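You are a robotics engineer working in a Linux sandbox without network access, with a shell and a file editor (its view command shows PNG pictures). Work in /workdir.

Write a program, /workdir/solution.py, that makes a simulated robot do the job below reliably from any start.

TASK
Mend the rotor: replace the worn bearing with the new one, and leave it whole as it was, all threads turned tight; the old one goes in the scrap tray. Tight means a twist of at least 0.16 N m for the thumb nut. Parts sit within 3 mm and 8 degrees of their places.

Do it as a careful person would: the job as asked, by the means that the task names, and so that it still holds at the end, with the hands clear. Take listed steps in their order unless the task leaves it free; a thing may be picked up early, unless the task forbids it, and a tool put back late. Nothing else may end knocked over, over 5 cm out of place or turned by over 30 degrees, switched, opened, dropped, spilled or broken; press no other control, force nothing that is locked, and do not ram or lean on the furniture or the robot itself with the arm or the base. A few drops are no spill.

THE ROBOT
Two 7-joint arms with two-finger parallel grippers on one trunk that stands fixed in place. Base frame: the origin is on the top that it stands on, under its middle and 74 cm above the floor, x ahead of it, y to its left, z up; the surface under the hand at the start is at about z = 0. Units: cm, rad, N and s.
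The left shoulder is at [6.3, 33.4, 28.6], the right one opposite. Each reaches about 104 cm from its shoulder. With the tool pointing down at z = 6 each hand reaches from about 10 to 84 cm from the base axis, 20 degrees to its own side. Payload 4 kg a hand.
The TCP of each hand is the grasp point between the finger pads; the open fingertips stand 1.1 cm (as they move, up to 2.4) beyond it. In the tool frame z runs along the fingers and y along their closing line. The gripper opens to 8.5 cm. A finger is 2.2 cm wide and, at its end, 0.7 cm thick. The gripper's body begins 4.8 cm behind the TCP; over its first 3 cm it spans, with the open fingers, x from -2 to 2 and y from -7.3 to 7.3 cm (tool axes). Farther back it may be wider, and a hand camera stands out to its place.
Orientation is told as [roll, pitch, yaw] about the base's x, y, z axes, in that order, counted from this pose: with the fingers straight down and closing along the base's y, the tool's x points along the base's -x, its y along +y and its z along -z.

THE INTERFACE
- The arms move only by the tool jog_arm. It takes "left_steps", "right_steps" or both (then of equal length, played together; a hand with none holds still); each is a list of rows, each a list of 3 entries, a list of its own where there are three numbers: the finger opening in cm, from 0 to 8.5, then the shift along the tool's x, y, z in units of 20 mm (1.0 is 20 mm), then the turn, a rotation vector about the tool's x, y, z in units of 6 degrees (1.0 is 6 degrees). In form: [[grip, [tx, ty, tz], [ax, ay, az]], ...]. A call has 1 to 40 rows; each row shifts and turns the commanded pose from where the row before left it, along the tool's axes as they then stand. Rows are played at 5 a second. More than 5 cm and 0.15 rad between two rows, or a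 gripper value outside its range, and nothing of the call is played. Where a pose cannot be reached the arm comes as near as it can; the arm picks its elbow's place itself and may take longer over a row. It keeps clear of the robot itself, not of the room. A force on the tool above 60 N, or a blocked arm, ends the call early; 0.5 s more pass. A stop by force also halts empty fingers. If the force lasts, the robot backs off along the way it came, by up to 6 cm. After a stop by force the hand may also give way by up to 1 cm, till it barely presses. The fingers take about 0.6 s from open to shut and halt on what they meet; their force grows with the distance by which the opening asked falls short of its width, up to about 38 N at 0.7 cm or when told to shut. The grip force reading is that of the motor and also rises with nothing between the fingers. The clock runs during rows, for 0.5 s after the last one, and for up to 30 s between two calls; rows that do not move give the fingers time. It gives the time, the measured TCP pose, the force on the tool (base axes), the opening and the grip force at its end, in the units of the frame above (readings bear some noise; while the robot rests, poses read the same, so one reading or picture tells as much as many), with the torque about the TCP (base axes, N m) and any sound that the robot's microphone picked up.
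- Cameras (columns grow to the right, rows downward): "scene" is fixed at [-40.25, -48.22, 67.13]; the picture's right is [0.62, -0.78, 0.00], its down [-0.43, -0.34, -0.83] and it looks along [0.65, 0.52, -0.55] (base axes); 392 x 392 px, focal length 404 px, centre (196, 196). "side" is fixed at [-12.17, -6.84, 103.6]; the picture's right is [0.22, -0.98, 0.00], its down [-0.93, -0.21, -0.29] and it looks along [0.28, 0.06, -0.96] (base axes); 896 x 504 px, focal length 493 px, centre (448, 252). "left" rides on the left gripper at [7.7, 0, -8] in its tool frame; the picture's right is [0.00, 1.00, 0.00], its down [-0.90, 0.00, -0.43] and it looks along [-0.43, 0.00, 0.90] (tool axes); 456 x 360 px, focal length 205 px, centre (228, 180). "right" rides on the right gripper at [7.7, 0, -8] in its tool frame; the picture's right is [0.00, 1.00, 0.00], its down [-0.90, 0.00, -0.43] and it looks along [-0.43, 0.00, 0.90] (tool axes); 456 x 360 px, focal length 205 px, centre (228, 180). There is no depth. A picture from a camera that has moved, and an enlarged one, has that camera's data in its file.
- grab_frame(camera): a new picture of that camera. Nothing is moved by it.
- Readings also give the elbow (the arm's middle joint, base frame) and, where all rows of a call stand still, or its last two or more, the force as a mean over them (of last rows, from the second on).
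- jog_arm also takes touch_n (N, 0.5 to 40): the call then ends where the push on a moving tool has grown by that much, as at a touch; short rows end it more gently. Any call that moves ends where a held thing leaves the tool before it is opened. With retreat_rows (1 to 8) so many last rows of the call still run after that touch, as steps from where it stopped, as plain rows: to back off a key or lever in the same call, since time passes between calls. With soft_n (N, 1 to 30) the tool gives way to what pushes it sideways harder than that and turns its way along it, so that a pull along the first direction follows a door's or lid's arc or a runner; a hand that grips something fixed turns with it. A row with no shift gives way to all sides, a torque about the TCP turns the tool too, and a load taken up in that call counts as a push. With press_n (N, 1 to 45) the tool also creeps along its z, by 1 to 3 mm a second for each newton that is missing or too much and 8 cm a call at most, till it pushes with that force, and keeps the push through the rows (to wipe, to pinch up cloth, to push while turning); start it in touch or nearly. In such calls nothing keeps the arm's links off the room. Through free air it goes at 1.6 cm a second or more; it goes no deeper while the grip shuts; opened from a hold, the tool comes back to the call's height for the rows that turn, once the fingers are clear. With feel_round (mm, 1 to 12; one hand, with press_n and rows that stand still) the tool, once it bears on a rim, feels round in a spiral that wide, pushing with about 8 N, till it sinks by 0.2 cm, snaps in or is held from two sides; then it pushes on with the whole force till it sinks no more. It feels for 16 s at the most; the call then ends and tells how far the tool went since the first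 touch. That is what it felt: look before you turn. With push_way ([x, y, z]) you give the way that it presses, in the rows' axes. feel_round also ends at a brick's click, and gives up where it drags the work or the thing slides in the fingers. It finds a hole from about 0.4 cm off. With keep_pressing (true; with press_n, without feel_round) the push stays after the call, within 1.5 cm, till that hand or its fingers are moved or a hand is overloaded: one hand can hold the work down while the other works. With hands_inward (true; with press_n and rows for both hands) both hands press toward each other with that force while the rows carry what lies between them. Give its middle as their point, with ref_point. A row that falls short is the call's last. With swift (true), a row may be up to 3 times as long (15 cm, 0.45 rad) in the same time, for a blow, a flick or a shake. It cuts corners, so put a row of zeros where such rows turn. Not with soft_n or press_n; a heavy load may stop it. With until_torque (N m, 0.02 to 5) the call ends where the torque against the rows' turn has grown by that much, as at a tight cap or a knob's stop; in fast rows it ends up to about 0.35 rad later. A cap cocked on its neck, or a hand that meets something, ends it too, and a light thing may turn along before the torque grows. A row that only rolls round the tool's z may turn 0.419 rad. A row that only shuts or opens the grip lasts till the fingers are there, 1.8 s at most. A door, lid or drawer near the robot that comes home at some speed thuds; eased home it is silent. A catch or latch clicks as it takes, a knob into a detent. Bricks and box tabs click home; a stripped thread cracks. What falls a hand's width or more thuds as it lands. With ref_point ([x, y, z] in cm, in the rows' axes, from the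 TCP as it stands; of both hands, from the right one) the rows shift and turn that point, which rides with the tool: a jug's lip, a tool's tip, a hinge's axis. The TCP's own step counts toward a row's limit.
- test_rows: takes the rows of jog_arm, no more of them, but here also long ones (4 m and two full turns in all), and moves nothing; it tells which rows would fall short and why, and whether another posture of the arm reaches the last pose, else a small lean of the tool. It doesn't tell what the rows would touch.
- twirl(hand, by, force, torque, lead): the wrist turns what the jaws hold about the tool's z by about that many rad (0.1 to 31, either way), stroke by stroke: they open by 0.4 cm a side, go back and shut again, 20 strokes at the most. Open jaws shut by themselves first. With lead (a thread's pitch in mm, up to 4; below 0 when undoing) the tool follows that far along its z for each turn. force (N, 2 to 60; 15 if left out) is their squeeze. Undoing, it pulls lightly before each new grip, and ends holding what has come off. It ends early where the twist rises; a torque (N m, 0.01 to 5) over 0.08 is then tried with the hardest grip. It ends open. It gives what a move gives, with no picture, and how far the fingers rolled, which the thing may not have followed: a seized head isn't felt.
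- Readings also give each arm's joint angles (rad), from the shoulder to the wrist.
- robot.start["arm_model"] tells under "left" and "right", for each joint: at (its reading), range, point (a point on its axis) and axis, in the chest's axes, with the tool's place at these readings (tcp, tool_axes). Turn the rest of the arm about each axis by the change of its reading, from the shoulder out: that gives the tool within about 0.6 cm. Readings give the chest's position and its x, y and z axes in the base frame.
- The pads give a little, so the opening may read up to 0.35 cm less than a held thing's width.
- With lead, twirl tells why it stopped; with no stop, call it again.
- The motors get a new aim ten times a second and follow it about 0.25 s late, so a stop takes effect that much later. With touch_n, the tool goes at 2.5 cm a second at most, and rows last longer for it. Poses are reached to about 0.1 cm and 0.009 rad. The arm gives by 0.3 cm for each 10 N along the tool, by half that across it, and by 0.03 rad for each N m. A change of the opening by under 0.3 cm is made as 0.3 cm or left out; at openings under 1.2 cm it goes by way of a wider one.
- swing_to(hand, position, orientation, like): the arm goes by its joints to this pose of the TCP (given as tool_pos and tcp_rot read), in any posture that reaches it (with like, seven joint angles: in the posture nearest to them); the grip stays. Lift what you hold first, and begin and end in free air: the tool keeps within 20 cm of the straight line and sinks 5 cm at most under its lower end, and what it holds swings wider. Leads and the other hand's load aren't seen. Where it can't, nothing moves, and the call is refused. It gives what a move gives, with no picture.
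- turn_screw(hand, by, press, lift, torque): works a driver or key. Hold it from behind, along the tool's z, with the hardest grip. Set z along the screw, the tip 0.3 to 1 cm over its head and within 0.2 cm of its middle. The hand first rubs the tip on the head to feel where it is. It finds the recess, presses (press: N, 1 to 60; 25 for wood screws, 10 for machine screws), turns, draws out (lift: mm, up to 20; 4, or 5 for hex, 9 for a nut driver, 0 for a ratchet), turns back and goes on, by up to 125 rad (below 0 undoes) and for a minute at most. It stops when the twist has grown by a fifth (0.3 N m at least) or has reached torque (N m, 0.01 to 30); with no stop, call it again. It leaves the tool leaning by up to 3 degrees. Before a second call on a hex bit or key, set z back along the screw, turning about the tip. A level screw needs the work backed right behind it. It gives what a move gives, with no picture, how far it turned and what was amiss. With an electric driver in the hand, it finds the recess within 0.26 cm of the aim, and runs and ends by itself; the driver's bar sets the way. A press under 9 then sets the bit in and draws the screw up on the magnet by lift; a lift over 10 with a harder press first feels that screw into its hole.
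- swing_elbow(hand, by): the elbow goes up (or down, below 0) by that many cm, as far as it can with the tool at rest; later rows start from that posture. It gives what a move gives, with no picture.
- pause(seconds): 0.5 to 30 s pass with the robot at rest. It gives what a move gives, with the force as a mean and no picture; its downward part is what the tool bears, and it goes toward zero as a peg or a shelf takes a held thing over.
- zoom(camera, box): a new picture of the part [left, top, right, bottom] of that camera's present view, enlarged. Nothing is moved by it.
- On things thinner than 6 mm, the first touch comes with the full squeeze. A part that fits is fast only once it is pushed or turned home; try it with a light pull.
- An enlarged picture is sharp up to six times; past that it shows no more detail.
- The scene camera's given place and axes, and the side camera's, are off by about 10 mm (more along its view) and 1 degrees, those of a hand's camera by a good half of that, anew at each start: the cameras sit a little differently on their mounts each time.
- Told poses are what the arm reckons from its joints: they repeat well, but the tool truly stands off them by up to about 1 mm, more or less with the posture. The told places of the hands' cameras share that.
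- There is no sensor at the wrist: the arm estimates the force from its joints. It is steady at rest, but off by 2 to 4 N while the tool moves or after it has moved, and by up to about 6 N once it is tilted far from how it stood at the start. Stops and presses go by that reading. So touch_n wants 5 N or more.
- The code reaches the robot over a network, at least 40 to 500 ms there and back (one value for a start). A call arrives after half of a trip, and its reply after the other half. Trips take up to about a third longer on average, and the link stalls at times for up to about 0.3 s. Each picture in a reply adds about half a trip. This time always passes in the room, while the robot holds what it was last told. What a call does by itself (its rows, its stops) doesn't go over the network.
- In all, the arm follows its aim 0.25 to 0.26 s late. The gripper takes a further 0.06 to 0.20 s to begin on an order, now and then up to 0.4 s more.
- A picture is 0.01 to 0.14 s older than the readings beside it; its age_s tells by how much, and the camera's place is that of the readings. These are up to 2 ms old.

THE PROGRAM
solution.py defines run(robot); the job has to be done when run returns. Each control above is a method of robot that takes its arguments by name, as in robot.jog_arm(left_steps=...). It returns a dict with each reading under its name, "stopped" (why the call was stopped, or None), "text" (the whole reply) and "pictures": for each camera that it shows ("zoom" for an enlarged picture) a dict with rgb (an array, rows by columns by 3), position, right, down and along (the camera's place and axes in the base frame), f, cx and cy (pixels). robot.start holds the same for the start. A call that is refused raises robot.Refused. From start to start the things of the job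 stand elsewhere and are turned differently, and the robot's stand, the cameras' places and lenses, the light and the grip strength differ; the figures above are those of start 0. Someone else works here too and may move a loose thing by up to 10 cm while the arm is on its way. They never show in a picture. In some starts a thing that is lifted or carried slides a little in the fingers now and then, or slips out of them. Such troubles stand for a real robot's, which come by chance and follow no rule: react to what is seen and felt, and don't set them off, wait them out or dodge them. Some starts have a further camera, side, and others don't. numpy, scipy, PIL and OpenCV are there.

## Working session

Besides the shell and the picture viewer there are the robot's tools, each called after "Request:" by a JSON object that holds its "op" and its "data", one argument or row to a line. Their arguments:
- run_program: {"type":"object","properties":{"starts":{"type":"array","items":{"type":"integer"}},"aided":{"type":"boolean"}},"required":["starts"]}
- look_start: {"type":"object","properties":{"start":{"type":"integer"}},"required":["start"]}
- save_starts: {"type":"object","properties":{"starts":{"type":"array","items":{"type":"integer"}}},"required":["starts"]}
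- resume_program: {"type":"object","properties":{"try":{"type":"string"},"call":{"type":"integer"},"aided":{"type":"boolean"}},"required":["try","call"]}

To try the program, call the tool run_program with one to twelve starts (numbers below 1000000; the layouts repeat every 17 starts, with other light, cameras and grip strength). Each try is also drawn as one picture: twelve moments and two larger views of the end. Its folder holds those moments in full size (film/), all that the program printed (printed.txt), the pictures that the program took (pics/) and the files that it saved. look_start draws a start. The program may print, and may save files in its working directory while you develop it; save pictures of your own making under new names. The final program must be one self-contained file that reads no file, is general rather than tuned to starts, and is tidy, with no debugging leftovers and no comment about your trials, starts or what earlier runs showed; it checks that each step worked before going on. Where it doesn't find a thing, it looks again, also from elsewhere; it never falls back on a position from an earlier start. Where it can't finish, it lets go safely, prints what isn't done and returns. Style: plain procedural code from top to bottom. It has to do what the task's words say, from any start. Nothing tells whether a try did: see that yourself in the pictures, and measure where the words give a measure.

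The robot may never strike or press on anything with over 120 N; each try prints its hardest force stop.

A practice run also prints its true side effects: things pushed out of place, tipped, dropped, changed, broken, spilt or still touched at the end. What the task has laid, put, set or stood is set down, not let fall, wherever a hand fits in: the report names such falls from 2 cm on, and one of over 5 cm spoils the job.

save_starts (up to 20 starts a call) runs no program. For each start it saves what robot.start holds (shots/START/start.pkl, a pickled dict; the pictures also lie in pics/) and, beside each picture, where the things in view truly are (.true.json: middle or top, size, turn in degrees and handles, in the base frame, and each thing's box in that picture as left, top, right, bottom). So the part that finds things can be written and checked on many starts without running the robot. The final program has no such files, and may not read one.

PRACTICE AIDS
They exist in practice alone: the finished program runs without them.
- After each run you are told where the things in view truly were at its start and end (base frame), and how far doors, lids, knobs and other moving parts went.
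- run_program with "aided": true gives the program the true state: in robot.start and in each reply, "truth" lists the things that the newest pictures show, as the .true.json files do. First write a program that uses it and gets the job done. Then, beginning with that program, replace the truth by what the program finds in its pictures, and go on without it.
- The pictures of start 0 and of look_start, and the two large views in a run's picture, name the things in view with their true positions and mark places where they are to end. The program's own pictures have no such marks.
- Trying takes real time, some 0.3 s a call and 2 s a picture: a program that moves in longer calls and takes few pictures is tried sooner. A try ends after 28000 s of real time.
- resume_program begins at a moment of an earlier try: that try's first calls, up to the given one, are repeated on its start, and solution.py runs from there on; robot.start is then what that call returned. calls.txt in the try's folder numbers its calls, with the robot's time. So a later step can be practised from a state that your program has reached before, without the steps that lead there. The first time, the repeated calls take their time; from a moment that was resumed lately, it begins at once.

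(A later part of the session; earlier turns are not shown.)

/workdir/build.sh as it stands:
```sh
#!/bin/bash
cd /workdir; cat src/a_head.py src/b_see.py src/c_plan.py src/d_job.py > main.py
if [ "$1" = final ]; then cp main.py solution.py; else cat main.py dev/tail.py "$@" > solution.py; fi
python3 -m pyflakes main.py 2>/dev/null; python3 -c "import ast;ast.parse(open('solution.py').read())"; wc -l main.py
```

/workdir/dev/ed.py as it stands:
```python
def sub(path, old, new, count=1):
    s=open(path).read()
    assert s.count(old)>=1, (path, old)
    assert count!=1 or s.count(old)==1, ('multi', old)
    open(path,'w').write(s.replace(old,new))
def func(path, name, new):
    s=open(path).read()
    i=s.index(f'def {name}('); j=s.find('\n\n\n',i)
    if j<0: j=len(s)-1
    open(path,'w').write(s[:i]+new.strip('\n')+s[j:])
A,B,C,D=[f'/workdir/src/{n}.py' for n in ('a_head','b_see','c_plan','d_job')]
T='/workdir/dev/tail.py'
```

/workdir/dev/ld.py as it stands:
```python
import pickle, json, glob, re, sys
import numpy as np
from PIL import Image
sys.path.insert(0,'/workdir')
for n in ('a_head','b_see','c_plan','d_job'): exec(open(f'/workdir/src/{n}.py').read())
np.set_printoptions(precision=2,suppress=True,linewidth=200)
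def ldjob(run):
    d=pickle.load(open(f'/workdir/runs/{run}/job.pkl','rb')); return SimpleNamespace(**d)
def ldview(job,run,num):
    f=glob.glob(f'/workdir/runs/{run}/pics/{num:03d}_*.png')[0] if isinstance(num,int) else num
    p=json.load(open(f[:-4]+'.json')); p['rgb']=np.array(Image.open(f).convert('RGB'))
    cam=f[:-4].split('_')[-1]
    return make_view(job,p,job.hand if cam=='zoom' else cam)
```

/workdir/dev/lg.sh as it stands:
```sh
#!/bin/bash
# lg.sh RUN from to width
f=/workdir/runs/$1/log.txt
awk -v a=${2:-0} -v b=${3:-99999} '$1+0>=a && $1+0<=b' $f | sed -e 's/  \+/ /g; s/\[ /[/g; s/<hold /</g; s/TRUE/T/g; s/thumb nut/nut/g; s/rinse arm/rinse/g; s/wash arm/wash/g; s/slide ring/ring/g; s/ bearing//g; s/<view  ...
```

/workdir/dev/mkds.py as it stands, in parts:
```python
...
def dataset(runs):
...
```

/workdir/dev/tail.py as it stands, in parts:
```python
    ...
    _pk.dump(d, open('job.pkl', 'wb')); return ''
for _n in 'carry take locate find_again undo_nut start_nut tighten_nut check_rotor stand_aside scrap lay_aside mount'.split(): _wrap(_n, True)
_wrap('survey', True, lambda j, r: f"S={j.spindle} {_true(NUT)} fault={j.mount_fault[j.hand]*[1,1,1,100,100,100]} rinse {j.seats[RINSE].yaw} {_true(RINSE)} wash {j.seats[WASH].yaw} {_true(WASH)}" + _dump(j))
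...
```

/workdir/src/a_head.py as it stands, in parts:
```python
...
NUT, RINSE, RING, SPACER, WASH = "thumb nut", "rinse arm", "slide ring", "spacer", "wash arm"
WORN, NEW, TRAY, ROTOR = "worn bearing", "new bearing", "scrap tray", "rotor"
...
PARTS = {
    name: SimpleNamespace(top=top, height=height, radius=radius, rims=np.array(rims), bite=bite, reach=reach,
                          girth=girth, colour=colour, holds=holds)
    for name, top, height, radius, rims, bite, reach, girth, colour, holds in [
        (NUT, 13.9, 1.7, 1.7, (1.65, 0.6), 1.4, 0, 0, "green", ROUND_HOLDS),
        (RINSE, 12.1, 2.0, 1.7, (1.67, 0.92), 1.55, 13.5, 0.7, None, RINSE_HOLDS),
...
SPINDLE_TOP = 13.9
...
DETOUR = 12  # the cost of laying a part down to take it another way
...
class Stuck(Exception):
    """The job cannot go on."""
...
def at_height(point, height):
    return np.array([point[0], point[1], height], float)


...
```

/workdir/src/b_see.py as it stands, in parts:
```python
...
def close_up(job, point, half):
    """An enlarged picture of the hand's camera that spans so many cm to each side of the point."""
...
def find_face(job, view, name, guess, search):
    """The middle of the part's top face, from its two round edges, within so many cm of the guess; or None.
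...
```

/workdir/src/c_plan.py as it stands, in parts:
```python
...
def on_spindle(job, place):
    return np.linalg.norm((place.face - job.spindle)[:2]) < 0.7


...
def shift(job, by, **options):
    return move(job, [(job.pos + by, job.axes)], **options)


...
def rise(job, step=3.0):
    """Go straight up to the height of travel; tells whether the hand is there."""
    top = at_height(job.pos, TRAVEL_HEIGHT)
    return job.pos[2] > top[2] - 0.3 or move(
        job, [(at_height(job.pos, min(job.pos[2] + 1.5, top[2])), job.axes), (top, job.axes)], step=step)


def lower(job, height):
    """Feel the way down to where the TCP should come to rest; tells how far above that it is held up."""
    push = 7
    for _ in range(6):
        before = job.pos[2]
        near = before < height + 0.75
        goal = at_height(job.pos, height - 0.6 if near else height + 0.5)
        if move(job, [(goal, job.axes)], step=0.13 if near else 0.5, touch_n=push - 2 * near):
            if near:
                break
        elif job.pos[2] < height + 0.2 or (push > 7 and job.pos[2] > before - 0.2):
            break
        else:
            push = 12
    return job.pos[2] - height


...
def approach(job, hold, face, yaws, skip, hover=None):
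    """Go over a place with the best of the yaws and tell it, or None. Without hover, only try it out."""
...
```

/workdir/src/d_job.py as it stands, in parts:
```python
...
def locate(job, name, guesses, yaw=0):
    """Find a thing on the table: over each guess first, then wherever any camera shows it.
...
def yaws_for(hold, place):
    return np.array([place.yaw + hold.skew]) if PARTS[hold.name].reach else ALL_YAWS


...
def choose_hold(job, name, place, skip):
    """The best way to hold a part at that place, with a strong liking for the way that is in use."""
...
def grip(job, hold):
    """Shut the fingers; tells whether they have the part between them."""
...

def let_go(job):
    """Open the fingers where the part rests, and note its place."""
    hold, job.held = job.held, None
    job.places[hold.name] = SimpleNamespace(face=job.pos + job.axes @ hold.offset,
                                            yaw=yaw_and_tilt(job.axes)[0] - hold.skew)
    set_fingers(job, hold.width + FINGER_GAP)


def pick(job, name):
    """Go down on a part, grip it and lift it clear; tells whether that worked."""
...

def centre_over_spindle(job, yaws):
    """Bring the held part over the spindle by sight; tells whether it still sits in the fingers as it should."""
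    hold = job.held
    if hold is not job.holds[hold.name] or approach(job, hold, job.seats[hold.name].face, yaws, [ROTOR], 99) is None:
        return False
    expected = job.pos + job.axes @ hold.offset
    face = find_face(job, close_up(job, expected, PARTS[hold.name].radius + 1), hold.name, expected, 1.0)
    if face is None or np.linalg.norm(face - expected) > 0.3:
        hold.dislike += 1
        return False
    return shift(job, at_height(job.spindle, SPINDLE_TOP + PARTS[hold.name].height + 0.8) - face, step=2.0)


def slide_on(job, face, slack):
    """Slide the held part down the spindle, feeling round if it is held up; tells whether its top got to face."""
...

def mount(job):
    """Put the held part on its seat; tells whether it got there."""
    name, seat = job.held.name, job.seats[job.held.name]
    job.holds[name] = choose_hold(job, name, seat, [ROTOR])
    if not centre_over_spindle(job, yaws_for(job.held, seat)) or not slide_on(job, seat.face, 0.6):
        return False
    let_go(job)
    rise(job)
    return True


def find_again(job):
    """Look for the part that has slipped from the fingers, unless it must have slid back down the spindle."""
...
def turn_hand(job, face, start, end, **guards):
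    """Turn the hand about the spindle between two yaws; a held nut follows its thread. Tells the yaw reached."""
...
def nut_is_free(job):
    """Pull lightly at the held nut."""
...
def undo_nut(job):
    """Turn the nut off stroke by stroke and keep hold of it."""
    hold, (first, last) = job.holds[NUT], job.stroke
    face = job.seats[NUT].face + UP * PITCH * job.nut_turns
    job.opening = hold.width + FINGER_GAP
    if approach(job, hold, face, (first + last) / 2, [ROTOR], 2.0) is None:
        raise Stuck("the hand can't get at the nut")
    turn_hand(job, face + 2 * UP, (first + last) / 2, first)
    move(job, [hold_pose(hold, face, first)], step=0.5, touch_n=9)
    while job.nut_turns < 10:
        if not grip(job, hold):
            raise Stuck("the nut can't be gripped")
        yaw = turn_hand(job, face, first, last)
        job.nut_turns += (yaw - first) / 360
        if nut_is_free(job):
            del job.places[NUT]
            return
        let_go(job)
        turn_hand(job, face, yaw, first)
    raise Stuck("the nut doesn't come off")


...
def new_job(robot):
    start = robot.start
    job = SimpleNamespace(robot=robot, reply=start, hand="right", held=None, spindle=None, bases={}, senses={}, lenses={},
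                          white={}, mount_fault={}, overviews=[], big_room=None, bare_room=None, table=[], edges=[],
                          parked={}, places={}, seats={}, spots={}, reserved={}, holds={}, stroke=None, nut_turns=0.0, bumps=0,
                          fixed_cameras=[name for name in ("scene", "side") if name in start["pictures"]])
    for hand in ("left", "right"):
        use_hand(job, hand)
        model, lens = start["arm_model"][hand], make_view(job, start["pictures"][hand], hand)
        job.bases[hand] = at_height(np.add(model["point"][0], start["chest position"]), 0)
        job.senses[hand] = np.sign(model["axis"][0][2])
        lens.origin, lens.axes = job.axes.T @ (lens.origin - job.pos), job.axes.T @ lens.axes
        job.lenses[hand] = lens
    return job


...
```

```bash
cd /workdir; for r in runs/014_*; do echo -n "$r: "; grep -A1 -E "approach\(.*3\.30\)" $r/log.txt | grep -o "lower([0-9.]*) -> [-0-9.]*" | awk '{printf "%s ",$3}'; echo -n " | on spindle: "; grep -A1 -E " slide_on\(" $r/log.txt | grep -o "lower([0-9.]*) -> [-0-9.]*" | awk '{printf "%s ",$3}'; echo; done; grep -h "stopped in row.*touch\|!!" runs/014_start5/log.txt | cut -c1-200 | sed -n 1,12p
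```

```text
runs/014_start0: 0.02 0.05 0.05 0.06 0.03 0.04 0.04  | on spindle: -0.01 0.05 -0.02 -0.03 0.01 0.08 
runs/014_start1: -0.02 -0.01 -0.04 0.08 -0.00 0.14  | on spindle: 0.11 -0.02 -0.19 0.04 0.10 0.82 
runs/014_start12: 0.48 -0.01 0.02 -0.06 0.10  | on spindle: 
runs/014_start13: 0.26 0.07 -0.00 0.03 0.01 0.03  | on spindle: 
runs/014_start16: -0.02 0.04 -0.04 0.05 0.06 0.06  | on spindle: 0.01 0.03 0.00 0.05 -0.02 -0.06 
runs/014_start2: -0.03 0.41 -0.00 0.01 -0.08 0.05  | on spindle: 0.12 0.01 0.08 0.06 0.01 -0.12 
runs/014_start3: 0.08 -0.02 0.03 0.04 0.15 -0.11 0.04 0.17 0.07 0.06 0.05 0.07  | on spindle: -0.00 
runs/014_start4: 0.24 0.13 -0.02 0.08 0.07 0.05 0.07  | on spindle: 0.02 -0.02 -0.01 0.01 -0.00 -0.60 -0.28 
runs/014_start5: -0.03 0.29 -0.10 0.03 0.02 0.00  | on spindle: -0.05 0.05 0.00 -0.00 0.04 -0.39 
runs/014_start6: -0.09 0.05 -0.01 0.00 0.02 0.20  | on spindle: 0.04 0.04 0.04 0.02 0.08 -0.05 
runs/014_start7: -0.03 0.03 0.05 0.01 -0.03 0.12  | on spindle: -0.02 0.20 0.01 2.54 0.11 0.03 
runs/014_start9: -0.02 0.11 0.05 0.03 -0.00 0.01  | on spindle: 0.06 0.02 -0.01 -0.01 0.04 0.03 
 685.0 #473         !! jog_arm ['stopped in row 10 (left hand): the torque grew by the amount asked; the commanded pose is now the measured one']
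```

```bash
cd /workdir; for s in 1 7; do dev/lg.sh 014_start$s 0 9999 220 | grep -B5 -A8 -E "lower\([0-9.]*\) -> (0.82|2.54)"; echo; done; dev/lg.sh 014_start5 0 9999 220 | grep -B8 -A22 -E "lower\([0-9.]*\) -> -0.39";  for r in runs/014_*; do echo -n "$r "; awk '/undo_nut/{f=1} /lay_aside/{if(f)exit} f' $r/log.txt | grep "turn_hand.*w=" | tail -1 | sed 's/  */ /g' | cut -c1-200; done
```

```text
 565.5 #388 start_nut()
 569.1 #391 approach(<nut t0 a0 s0>, [9.77 -5.08 13.9 ], 192.31, [rotor], 99) -> 192.31 q=[1.03 0.12 -0.43 2.16 0.06 0.88 1.85]
 569.1 #392 find_face(nut, [9.76 -5.09 18.51], 1.00) -> [9.66 -5.18 18.51] T [9.8, -5.1, 17.5] yaw -18.0
 571.4 #393 centre_over_spindle(192.31) -> True p=[9.96 -4.97 17.4 ] F=[-1.2 0.2 -0.3] M=[0.09 -0.14 0.04] w=3.4 g=37.7 T [10.0, -4.9, 15.5] yaw -18.0
 571.4 #393 slide_on([9.77 -5.08 14.82], 0.35)
 575.6 #396 lower(15.74) -> 0.82 p=[9.96 -4.86 16.56] F=[-0.8 0.4 -0.6] M=[0.08 -0.14 0.05] w=3.4 g=37.5 T [10.1, -4.8, 14.7] yaw -18.0 tilt 1
 580.2 #397 !! jog_arm ['the right tool went since the first touch: [-0.24, -0.15, -0.73]', 'stopped in row 1 (right hand): it sank and bears again, or is held from two sides; ']
 581.5 #398 lower(15.74) -> 0.12 p=[9.72 -5.03 15.86] F=[-1.2 0.6 0.1] M=[0.05 -0.23 0.12] w=3.4 g=37.7 T [9.8, -5.0, 14.0] yaw -18.0
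 581.5 #398 end slide_on -> True 
 586.9 #400 turn_hand([9.72 -5.03 14.74], 192.31, -27.69, until_torque=0.50) -> -27.69 p=[9.84 -5.02 15.75] F=[-0.2 -4.1 7.2] M=[0.03 -0.44 -0.11] w=3.4 g=38.0 T [9.8, -5.0, 13.9] yaw 122.0
 590.1 #403 nut_is_free() -> False p=[9.84 -5.03 15.75] F=[0.6 -2.2 0.4] M=[0.06 -0.42 -0.12] w=3.4 g=38.2 T [9.8, -5.0, 13.9] yaw 122.0
 591.5 #404 let_go() Mz=-0.13 nut: T [9.8, -5.0, 13.9] yaw 122.0
 591.5 #404 end start_nut -> True 
 591.5 #404 tighten_nut()

 509.6 #380 choose_hold(ring, <place [9.83 4.96 10.1 ] 0.0>, [rotor]) -> <ring t0 a0 s0> 
 512.6 #383 approach(<ring t0 a0 s0>, [9.83 4.96 10.1 ], all, [rotor], 99) -> 60.00 q=[1.37 0.31 -0.12 1.89 0.04 0.95 -0.46]
 512.6 #384 find_face(ring, [9.9 4.89 17.85], 1.00) -> [9.79 4.8 17.85] T [9.8, 4.9, 17.4] yaw 165.0
 513.8 #385 centre_over_spindle(all) -> True p=[9.96 5.08 17.05] F=[-2.7 -1.6 -1.6] M=[0.17 -0.42 0.35] w=3.85 g=43.1 T [9.9, 5.1, 15.1] yaw 165.0
 513.8 #385 slide_on([9.83 4.96 10.1 ], 0.60)
 517.1 #387 lower(11.67) -> 2.54 p=[9.94 5.08 14.21] F=[-1.3 -0.6 -0.4] M=[0.12 -0.09 0.18] w=3.85 g=43.1 T [9.8, 5.1, 12.3] yaw 165.0 tilt 3
 535.9 #388 !! jog_arm ['the right tool went since the first touch: [-0.03, 0.02, -0.09]']
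 537.1 #389 lower(11.67) -> -0.04 p=[9.9 5.05 11.63] F=[-3.8 -3.3 0.9] M=[0.29 -0.13 0.3 ] w=3.85 g=42.8 T [9.9, 5.1, 9.7] yaw 165.0
 537.1 #389 end slide_on -> True 
 538.3 #390 let_go() Mz=0.11 ring: T [9.9, 5.1, 9.7] yaw 165.0
 539.9 #391 end mount -> True 
 539.9 #391 carry(rinse, mount)
 539.9 #391 take(rinse)
 539.9 #392 approach(<rinse t0 a0 s180>, [-0.19 18.99 2.03], [209.91], [rinse]) -> 209.91 q=[1.39 0.3 -0.11 1.89 0.05 0.94 -0.47]

 540.8 #416 approach(<nut t0 a0 s0>, [1.93 -17.17 1.67], all, [nut], 3.20) -> 345.00 q=[1.85 0.76 0.33 1.64 -0.31 0.79 -1.12]
 540.8 #417 find_face(nut, [1.93 -17.17 1.7 ], 1.50) -> [2.54 -17.39 1.7 ] T [2.5, -17.3, 0.9] yaw -91.0
 545.4 #420 grip(<nut t0 a0 s0>) -> True p=[2.49 -17.35 2.62] F=[-0.2 -0.6 -0.2] M=[-0.1 -0.06 0.13] w=3.28 g=33.6 T [2.5, -17.3, 0.9] yaw -90.0
 547.4 #421 start_nut()
 550.1 #424 approach(<nut t0 a0 s0>, [9.87 -5.06 13.9 ], 25.80, [rotor], 99) -> 25.80 q=[1.93 0.34 0.6 1.9 -0.23 0.97 -1.67]
 550.1 #425 find_face(nut, [9.81 -5.07 18.54], 1.00) -> [9.87 -5.08 18.54] T [9.8, -5.0, 17.7] yaw -50.0
 551.4 #426 centre_over_spindle(25.80) -> True p=[9.87 -5.01 17.33] F=[-0.2 0. -2.1] M=[-0.26 0.09 0.07] w=3.28 g=34.4 T [9.8, -5.0, 15.9] yaw -49.0
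 551.4 #426 slide_on([9.87 -5.06 14.82], 0.35)
 554.9 #428 lower(15.74) -> -0.39 p=[9.83 -5.01 15.35] F=[0.5 -0.8 -1.9] M=[-0.06 0.2 0.02] w=3.28 g=34.0 T [9.8, -5.0, 14.0] yaw -49.0
 554.9 #428 end slide_on -> True 
 559.9 #430 turn_hand([9.83 -5.01 14.23], 25.80, -194.20, until_torque=0.50) -> -194.20 p=[9.83 -5.05 15.26] F=[0.8 2.6 1.3] M=[-0.32 0.19 0.09] w=3.28 g=34.1 T [9.8, -5.0, 13.9] yaw 91.0
 562.7 #433 nut_is_free() -> False p=[9.83 -5.05 15.26] F=[1.2 1.3 -4.2] M=[-0.33 0.21 0.1 ] w=3.28 g=33.6 T [9.8, -5.0, 13.9] yaw 91.0
 564.0 #434 let_go() Mz=0.06 nut: T [9.8, -5.0, 13.9] yaw 91.0
 564.0 #434 end start_nut -> True 
 564.0 #434 tighten_nut()
 568.1 #435 turn_hand([9.87 -5.06 14.34], -194.38, 25.80) -> 25.80 
 569.8 #436 grip(<nut t0 a0 s0>) -> True p=[9.85 -5.02 15.25] F=[1.1 -0.4 -2.3] M=[0.01 0.09 -0.15] w=3.36 g=34.0 T [9.8, -5.0, 13.9] yaw 91.0
 575.5 #437 turn_hand([9.87 -5.06 14.34], 25.80, -194.20, still=2, until_torque=0.34) -> -194.20 p=[9.82 -5.01 15.15] F=[-1. -0.9 -1.1] M=[0.04 0.51 -0.01] w=3.36 g=33.7 T [9.8, -5.0, 13.8] yaw -129.0
 576.7 #438 let_go() Mz=0.04 nut: T [9.8, -5.0, 13.8] yaw -129.0
 580.9 #439 turn_hand([9.87 -5.06 14.25], -194.20, 25.80) -> 25.80 
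 582.1 #440 grip(<nut t0 a0 s0>) -> True p=[9.83 -5.01 15.17] F=[-1.4 1.7 0.1] M=[-0.21 -0.02 0.03] w=3.36 g=34.0 T [9.8, -5.0, 13.8] yaw -129.0
 586.7 #441 turn_hand([9.87 -5.06 14.25], 25.80, -194.20, still=2, until_torque=0.34) -> -194.20 p=[9.84 -5.03 15.07] F=[-0.2 2.1 0] M=[-0.29 0.09 0.08] w=3.36 g=33.5 T [9.8, -5.0, 13.7] yaw 10.0
 587.9 #442 let_go() Mz=0.11 nut: T [9.8, -5.0, 13.7] yaw 10.0
 592.0 #443 turn_hand([9.87 -5.06 14.15], -194.20, 25.80) -> 25.80 
 593.5 #444 grip(<nut t0 a0 s0>) -> True p=[9.87 -4.99 15.1 ] F=[0.9 1.5 -2] M=[-0.02 0.26 -0.13] w=3.28 g=33.7 T [9.8, -5.0, 13.7] yaw 10.0
 600.2 #445 turn_hand([9.87 -5.06 14.15], 25.80, -194.20, still=2, until_torque=0.34) -> -194.20 p=[9.78 -5.02 15] F=[-2.3 1.2 -2.1] M=[0.29 0.3 0.01] w=3.28 g=33.6 T [9.8, -5.0, 13.6] yaw 150.0
 601.2 #446 let_go() Mz=0.02 nut: T [9.8, -5.0, 13.6] yaw 150.0
 605.3 #447 turn_hand([9.87 -5.06 14.06], -194.20, 25.80) -> 25.80 
 607.0 #448 grip(<nut t0 a0 s0>) -> True p=[9.82 -5.02 14.93] F=[-0.8 2.9 -2] M=[-0.2 0.21 -0.1 ] w=3.36 g=33.8 T [9.8, -5.0, 13.6] yaw 150.0
 612.9 #449 turn_hand([9.87 -5.06 14.06], 25.80, -194.20, still=2, until_torque=0.34) -> -194.20 p=[9.83 -5.02 14.81] F=[-2.9 2.7 -0.6] M=[0.03 -0.04 0.01] w=3.36 g=34.3 T [9.8, -5.0, 13.5] yaw -70.0
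 614.3 #450 let_go() Mz=0.01 nut: T [9.8, -5.0, 13.5] yaw -70.0
runs/014_start0  288.8 #186 turn_hand([ 9.78 -4.99 14.73], -194.33, 25.67) -> 25.67 p=[ 9.74 -4.98 15.76] F=[-0.8 -2.6 0.7] M=[ 0.25 -0.11 0. ] w=3.28 g=37.9 TRUE [9.8, -5.0, 14.0] yaw -48.0 tilt 0
runs/014_start1  264.0 #178 turn_hand([ 9.77 -5.08 14.73], -27.69, 192.31) -> 192.31 p=[ 9.84 -5.02 15.72] F=[1.8 2.6 1.7] M=[ 0.23 -0.39 -0.03] w=3.4 g=38.2 TRUE [9.8, -5.0, 14.0] yaw -48.0 tilt 0
runs/014_start12  380.9 #217 turn_hand([ 3.47 17.81 14.97], 92.87, 252.87) -> 252.87 p=[ 3.48 17.97 15.99] F=[ 3. 26.8 -5.5] M=[ 0.36 -0.36 0.07] w=3.29 g=30.9 TRUE [3.4, 17.8, 13.8] yaw 118.0 tilt 0
runs/014_start13  259.4 #176 turn_hand([ 9.89 -0.11 15. ], -193.28, 26.72) -> 26.72 p=[ 9.67 -0.17 16.01] F=[-9.4 1.7 -0.5] M=[-0.08 0.05 -0.2 ] w=3.31 g=38.5 TRUE [9.8, 0.0, 14.0] yaw -21.0 tilt 1
runs/014_start16  302.8 #219 turn_hand([10.22 -5.03 14.73], -193.66, 26.34) -> 26.34 p=[10.17 -5.09 15.72] F=[0.2 1.8 0.1] M=[-0.02 0.16 0.01] w=3.29 g=36.4 TRUE [10.2, -5.0, 14.0] yaw 131.0 tilt 1
runs/014_start2  254.2 #184 turn_hand([ 9.77 -4.98 14.73], -27.63, 192.37) -> 192.37 p=[ 9.87 -4.93 15.77] F=[ 1.7 -2.7 -2.2] M=[-0.01 0.06 0. ] w=3.4 g=34.6 TRUE [9.8, -5.0, 14.1] yaw -48.0 tilt 0
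runs/014_start3  402.4 #254 turn_hand([ 10.49 -24.9 14.8 ], -175.56, -55.56) -> -55.56 p=[ 9.97 -24.16 16.08] F=[ 0.5 -6.3 -2.4] M=[-0.11 -0.27 -0.04] w=3.4 g=34.4 TRUE [10.4, -24.8, 14.1] yaw 65.0 tilt 3
runs/014_start4  307.0 #210 turn_hand([ 9.74 -4.99 15. ], -194.40, 25.60) -> 25.60 p=[10.15 -4.81 16.01] F=[15.9 7.5 1.2] M=[ 0.28 -0.3 -0.19] w=3.33 g=33.9 TRUE [9.8, -5.0, 14.0] yaw 73.0 tilt 1
runs/014_start5  279.9 #207 turn_hand([ 9.87 -5.06 14.73], -194.20, 25.80) -> 25.80 p=[ 9.35 -5.26 15.76] F=[-17. -3.1 -1.7] M=[-0.58 0.73 -0.17] w=3.28 g=33.1 TRUE [9.9, -5.0, 14.0] yaw -50.0 tilt 0
runs/014_start6  335.4 #206 turn_hand([15.16 10.05 14.73], -32.01, 187.99) -> 187.99 p=[15.17 10.09 15.74] F=[ 1. 0. -1.] M=[-0.01 0.12 -0.08] w=3.4 g=32.7 TRUE [15.2, 10.0, 14.0] yaw 130.0 tilt 0
runs/014_start7  256.2 #194 turn_hand([ 9.83 4.96 14.73], -25.79, 194.21) -> 194.21 p=[ 9.86 4.99 15.77] F=[-2.1 -2.4 -1. ] M=[ 0.24 -0.06 0.1 ] w=3.41 g=42.9 TRUE [9.8, 5.0, 14.0] yaw -49.0 tilt 1
runs/014_start9  291.5 #204 turn_hand([15.21 0.05 14.73], -184.37, 35.63) -> 35.63 p=[15.17 0.07 15.72] F=[ 2. -0.4 2.6] M=[-0.35 0.22 -0.1 ] w=3.35 g=35.3 TRUE [15.2, 0.0, 14.0] yaw 132.0 tilt 0
```

```bash
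cd /workdir; diff <(cat dev/src_014/*.py) <(cat src/*.py) | grep -c '^[<>]'; grep -n "def pick\|def take\|hold.dislike += 1\|bumps\|ROTOR_SHAPE" src/*.py; python3 - <<'E'
exec(open('/workdir/dev/mkds.py').read())
ds=dataset([r.split('/')[-1] for r in sorted(glob.glob('runs/014_*'))])
E=[]
for d in ds:
    if d.name==TRAY or d.guess[2]<15 or d.got is None: continue
    E.append([np.hypot(*(x-d.true)[:2]) for x in (d.guess,d.got,(d.guess+d.got)/2)]+[np.hypot(*(d.got-d.guess)[:2])])
E=np.array(E); print(len(E),'rms expected/seen/mean/diff',np.sqrt((E**2).mean(0)).round(3),'max',E.max(0))
E
```

```text
194
src/a_head.py:41:ROTOR_SHAPE = [(4.5, 0.5), (3, 3.5), (0.8, SPINDLE_TOP)]  # radius and height of foot, housing and spindle
src/c_plan.py:32:        slabs += [(job.spindle, job.spindle, radius, 0, top) for radius, top in ROTOR_SHAPE]
src/c_plan.py:214:        job.bumps += 1
src/c_plan.py:215:        if job.bumps > 3:
src/d_job.py:297:def pick(job, name):
src/d_job.py:328:def take(job, name):
src/d_job.py:392:        hold.dislike += 1
src/d_job.py:559:                          parked={}, places={}, seats={}, spots={}, reserved={}, holds={}, stroke=None, nut_turns=0.0, bumps=0,
src/d_job.py:589:    job.bumps = min(job.bumps, 3)
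56 rms expected/seen/mean/diff [0.09 0.1  0.09 0.08] max [0.19 0.27 0.23 0.18]
```

```bash
cd /workdir; python3 - <<'E'
import sys; sys.path.insert(0,'/workdir/dev')
from ed import *
func(D,'centre_over_spindle','''
def centre_over_spindle(job, yaws):
    """Bring the held part over the spindle by sight; tells whether it still sits in the fingers as it should."""
    hold = job.held
    if hold is not job.holds[hold.name] or approach(job, hold, job.seats[hold.name].face, yaws, [ROTOR], 99) is None:
        return False
    expected = job.pos + job.axes @ hold.offset
    face = find_face(job, close_up(job, expected, PARTS[hold.name].radius + 1), hold.name, expected, 1.0)
    if face is None or np.linalg.norm(face - expected) > 0.3:
        return False
    goal = at_height(job.spindle, SPINDLE_TOP + PARTS[hold.name].height + 0.8)
    return shift(job, goal - (face + expected) / 2, step=2.0)
''')
func(D,'mount','''
def mount(job):
    """Put the held part on its seat; tells whether it got there. A hold that keeps failing is given up."""
    hold, seat = job.held, job.seats[job.held.name]
    job.holds[hold.name] = choose_hold(job, hold.name, seat, [ROTOR])
    if centre_over_spindle(job, yaws_for(hold, seat)) and slide_on(job, seat.face, 0.6):
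        let_go(job)
        return rise(job)
    hold.dislike += DETOUR / 2 + 1
    job.holds[hold.name] = choose_hold(job, hold.name, seat, [ROTOR])
    return False
''')
func(D,'take','''
def take(job, name):
    """Get a part into the hand from the spindle or the table, looking for it anew after a miss."""
    for attempt in range(6):
        place = job.places[name]
        if undo_nut(job) if name == NUT and on_spindle(job, place) else pick(job, name):
            del job.places[name]
            return
        if attempt or not on_spindle(job, place):
            locate(job, name, [place.face], place.yaw)
    raise Stuck(f"the {name} can't be gripped")
''')
sub(D,'''        let_go(job)
        return False
    del job.places[name]
    return True
''','''        let_go(job)
    return bool(job.held)
''')
sub(D,'''    """Turn the nut off stroke by stroke and keep hold of it."""''','''    """Turn the nut off stroke by stroke and keep hold of it; tells whether the fingers found it."""''')
sub(D,'''        if not grip(job, hold):
            raise Stuck("the nut can't be gripped")
        yaw = turn_hand(job, face, first, last)
        job.nut_turns += (yaw - first) / 360
        if nut_is_free(job):
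            del job.places[NUT]
            return
''','''        if not grip(job, hold):
            return False
        yaw = turn_hand(job, face, first, last)
        job.nut_turns += (yaw - first) / 360
        if nut_is_free(job):
            return True
''')
sub(D,'''    for _ in range(6):
        try:
            take(job, name)''','''    for _ in range(8):
        try:
            take(job, name)''')
sub(D,'''    job = SimpleNamespace(robot=robot, reply=start, hand="right", held=None, spindle=None, bases={}, senses={}, lenses={},
                          white={}, mount_fault={}, overviews=[], big_room=None, bare_room=None, table=[], edges=[],
                          parked={}, places={}, seats={}, spots={}, reserved={}, holds={}, stroke=None, nut_turns=0.0, bumps=0,
                          fixed_cameras=[name for name in ("scene", "side") if name in start["pictures"]])
''','''    job = SimpleNamespace(robot=robot, reply=start, hand="right", held=None, bumps=0, bases={}, senses={}, parked={},
                          lenses={}, white={}, mount_fault={}, overviews=[], big_room=None, bare_room=None, table=[],
                          edges=[], spindle=None, places={}, seats={}, spots={}, reserved={}, holds={}, stroke=None,
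                          nut_turns=0.0, fixed_cameras=[name for name in ("scene", "side") if name in start["pictures"]])
''')
sub(T,"for _n in 'carry take locate","for _n in 'carry take pick locate")
E
./build.sh; cat dev/mk.sh; dev/mk.sh 014_start0 014_start3 014_start12 014_start13 014_start6 2>&1 | tail -30
```

```text
1341 main.py
#!/bin/bash
cd /workdir; for r in "$@"; do echo == $r; python3 dev/mock.py $r; grep "choose_spot\|choose_hold\|feel_t\|choose_str\|END" /tmp/log.txt | cut -c14-190 | sed 's/(\([a-z ]*\).*) ->/(\1)/; s/choose_//; s/None//' | awk '!s[$0]++' | tr -s ' '| tr '\n' ';'; echo; mkdir -p runs/mock_${r#*_}; cp /tmp/job.pkl runs/mock_${r#*_}/; done
== 014_start0
The rotor is mended and the worn bearing lies in the scrap tray.
 hold(wash arm) <hold wash arm t0 a-3.8 s180> ; hold(rinse arm) <hold rinse arm t0 a0 s0> ; hold(slide ring) <hold slide ring t0 a0 s0> ; hold(spacer) <hold spacer t0 a0 s0> ; hold(worn bearing) <hold worn bearing t-30 a0 s0> ; hold(new bearing) <hold new bearing t-30 a0 s0> ; strokes() <hold thumb nut t0 a0 s0> [-194.33 25.67]; spot(wash arm) <place [17.78 7.01 2.6 ] 135.0>; feel_table() True ; spot(rinse arm) <place [ 21.78 -20.99 2. ] 270.0>; spot(thumb nut) <place [23.78 13.01 1.7 ] 0.0>; spot(slide ring) <place [ 1.78 -14.99 0.8 ] 0.0>; feel_table() False ; spot(spacer) <place [ 15.78 -22.99 2. ] 0.0>; hold(rinse arm) <hold rinse arm t0 a0 s0> ; hold(slide ring) <hold slide ring t0 a0 s0> ; hold(spacer) <hold spacer t0 a0 s0> ; hold(wash arm) <hold wash arm t0 a-3.8 s180> ; hold(worn bearing) <hold worn bearing t-30 a0 s0> ; hold(worn bearing) <hold worn bearing t-30 a0 s0> ; hold(new bearing) <hold new bearing t-30 a0 s0> ; hold(new bearing) <hold new bearing t-30 a0 s0> ; hold(wash arm) <hold wash arm t0 a-3.8 s180> ; hold(spacer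) <hold spacer t0 a0 s0> ; hold(slide ring) <hold slide ring t0 a0 s0> ; hold(rinse arm) <hold rinse arm t0 a0 s0> ; hold(thumb nut) <hold thumb nut t0 a0 s0> ;END real 7 cpu 7;
== 014_start3
The rotor is mended and the worn bearing lies in the scrap tray.
 hold(wash arm) <hold wash arm t-15 a3.6 s0> ; hold(rinse arm) <hold rinse arm t-30 a0 s202> ; hold(slide ring) <hold slide ring t-40 a0 s0> ; hold(spacer) <hold spacer t-40 a0 s0> ; hold(worn bearing) <hold worn bearing t-40 a0 s0> ; hold(new bearing) <hold new bearing t-40 a0 s0> ; strokes() <hold thumb nut t-40 a0 s0> [-185.56 -45.56]; spot(wash arm) <place [ 4.49 13.1 2.6 ] 150.0>; spot(rinse arm) <place [ 26.49 -28.9 2. ] 90.0>; feel_table() False ; spot(thumb nut) <place [ 20.49 -20.9 1.7 ] 0.0>; feel_table() True ; spot(slide ring) <place [ 38.49 -40.9 0.8 ] 0.0>; spot(spacer) <place [ 34.49 -24.9 2. ] 0.0>; hold(rinse arm) <hold rinse arm t-30 a0 s202> ; hold(slide ring) <hold slide ring t-40 a0 s0> ; hold(spacer) <hold spacer t-40 a0 s0> ; hold(wash arm) <hold wash arm t-15 a3.6 s0> ; hold(worn bearing) <hold worn bearing t-40 a0 s0> ; hold(worn bearing) <hold worn bearing t-40 a0 s0> ; hold(new bearing) <hold new bearing t-40 a0 s0> ; hold(new bearing) <hold new bearing t-40 a0 s0> ; hold(wash arm) <hold wash arm t-15 a3.6 s0> ; hold(spacer) <hold spacer t-40 a0 s0> ; hold(slide ring) <hold slide ring t-40 a0 s0> ; hold(rinse arm) <hold rinse arm t-30 a0 s202> ; hold(thumb nut) <hold thumb nut t-40 a0 s0> ;END real 7 cpu 8;
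== 014_start12
The rotor is mended and the worn bearing lies in the scrap tray.
 hold(wash arm) <hold wash arm t0 a3.8 s0> ; hold(rinse arm) <hold rinse arm t0 a0 s180> ; hold(slide ring) <hold slide ring t0 a0 s0> ; hold(spacer) <hold spacer t0 a0 s0> ; hold(worn bearing) <hold worn bearing t-30 a0 s0> ; hold(new bearing) <hold new bearing t-30 a0 s0> ; strokes() <hold thumb nut t0 a0 s0> [ 92.87 252.87]; spot(wash arm) <place [19.47 23.81 2.6 ] 105.0>; feel_table() True ; spot(rinse arm) <place [-8.53 19.81 2. ] 255.0>; spot(thumb nut) <place [13.47 9.81 1.7 ] 0.0>; spot(slide ring) <place [27.47 19.81 0.8 ] 0.0>; spot(spacer) <place [15.47 15.81 2. ] 0.0>; hold(rinse arm) <hold rinse arm t0 a0 s180> ; hold(slide ring) <hold slide ring t0 a0 s0> ; hold(spacer) <hold spacer t0 a0 s0> ; hold(wash arm) <hold wash arm t0 a3.8 s0> ; hold(worn bearing) <hold worn bearing t-30 a0 s0> ; hold(worn bearing) <hold worn bearing t-30 a0 s0> ; hold(new bearing) <hold new bearing t0 a0 s0> ; hold(new bearing) <hold new bearing t-30 a0 s0> ; spot(new bearing) <place [11.47 3.81 1.2 ] 0.0>; hold(new bearing) <hold new bearing t-30 a0 s0> ; hold(wash arm) <hold wash arm t0 a3.8 s0> ; hold(spacer) <hold spacer t0 a0 s0> ; hold(slide ring) <hold slide ring t0 a0 s0> ; hold(rinse arm) <hold rinse arm t0 a0 s180> ; hold(thumb nut) <hold thumb nut t0 a0 s0> ;END real 7 cpu 8;
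== 014_start13
The rotor is mended and the worn bearing lies in the scrap tray.
 hold(wash arm) <hold wash arm t0 a4.8 s180> ; hold(rinse arm) <hold rinse arm t0 a0 s0> ; hold(slide ring) <hold slide ring t0 a0 s0> ; hold(spacer) <hold spacer t0 a0 s0> ; hold(worn bearing) <hold worn bearing t-30 a0 s0> ; hold(new bearing) <hold new bearing t-30 a0 s0> ; strokes() <hold thumb nut t0 a0 s0> [-193.28 26.72]; spot(wash arm) <place [23.89 -0.11 2.6 ] 105.0>; spot(rinse arm) <place [27.89 13.89 2. ] 315.0>; spot(thumb nut) <place [ 1.89 -16.11 1.7 ] 0.0>; spot(slide ring) <place [ 13.89 -20.11 0.8 ] 0.0>; spot(spacer) <place [ 1.89 -10.11 2. ] 0.0>; hold(rinse arm) <hold rinse arm t0 a0 s0> ; hold(slide ring) <hold slide ring t0 a0 s0> ; hold(spacer) <hold spacer t0 a0 s0> ; hold(wash arm) <hold wash arm t0 a4.8 s180> ; hold(worn bearing) <hold worn bearing t-30 a0 s0> ; hold(worn bearing) <hold worn bearing t-30 a0 s0> ; hold(new bearing) <hold new bearing t-30 a0 s0> ; hold(new bearing) <hold new bearing t-30 a0 s0> ; hold(wash arm) <hold wash arm t0 a4.8 s180> ; hold(spacer) <hold spacer t0 a0 s0> ; hold(slide ring) <hold slide ring t0 a0 s0> ; hold(rinse arm) <hold rinse arm t0 a0 s0> ; hold(thumb nut) <hold thumb nut t0 a0 s0> ;END real 6 cpu 6;
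== 014_start6
The rotor is mended and the worn bearing lies in the scrap tray.
 hold(wash arm) <hold wash arm t0 a3.8 s0> ; hold(rinse arm) <hold rinse arm t0 a0 s180> ; hold(slide ring) <hold slide ring t0 a0 s0> ; hold(spacer) <hold spacer t0 a0 s0> ; hold(worn bearing) <hold worn bearing t-30 a0 s0> ; hold(new bearing) <hold new bearing t-30 a0 s0> ; strokes() <hold thumb nut t0 a0 s0> [-32.01 187.99]; feel_table() True ; spot(wash arm) <place [27.16 18.05 2.6 ] 105.0>; spot(rinse arm) <place [27.16 -5.95 2. ] 210.0>; spot(thumb nut) <place [ 1.16 18.05 1.7 ] 0.0>; spot(slide ring) <place [ 29.16 -13.95 0.8 ] 0.0>; spot(spacer) <place [ 5.16 14.05 2. ] 0.0>; hold(rinse arm) <hold rinse arm t0 a0 s180> ; hold(slide ring) <hold slide ring t0 a0 s0> ; hold(spacer) <hold spacer t0 a0 s0> ; hold(wash arm) <hold wash arm t0 a3.8 s0> ; hold(worn bearing) <hold worn bearing t-30 a0 s0> ; hold(worn bearing) <hold worn bearing t-30 a0 s0> ; hold(new bearing) <hold new bearing t-30 a0 s0> ; hold(new bearing) <hold new bearing t-30 a0 s0> ; hold(wash arm) <hold wash arm t0 a3.8 s0> ; hold(spacer) <hold spacer t0 a0 s0> ; hold(slide ring) <hold slide ring t0 a0 s0> ; hold(rinse arm) <hold rinse arm t0 a0 s180> ; hold(thumb nut) <hold thumb nut t0 a0 s0> ;END real 6 cpu 7;
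```

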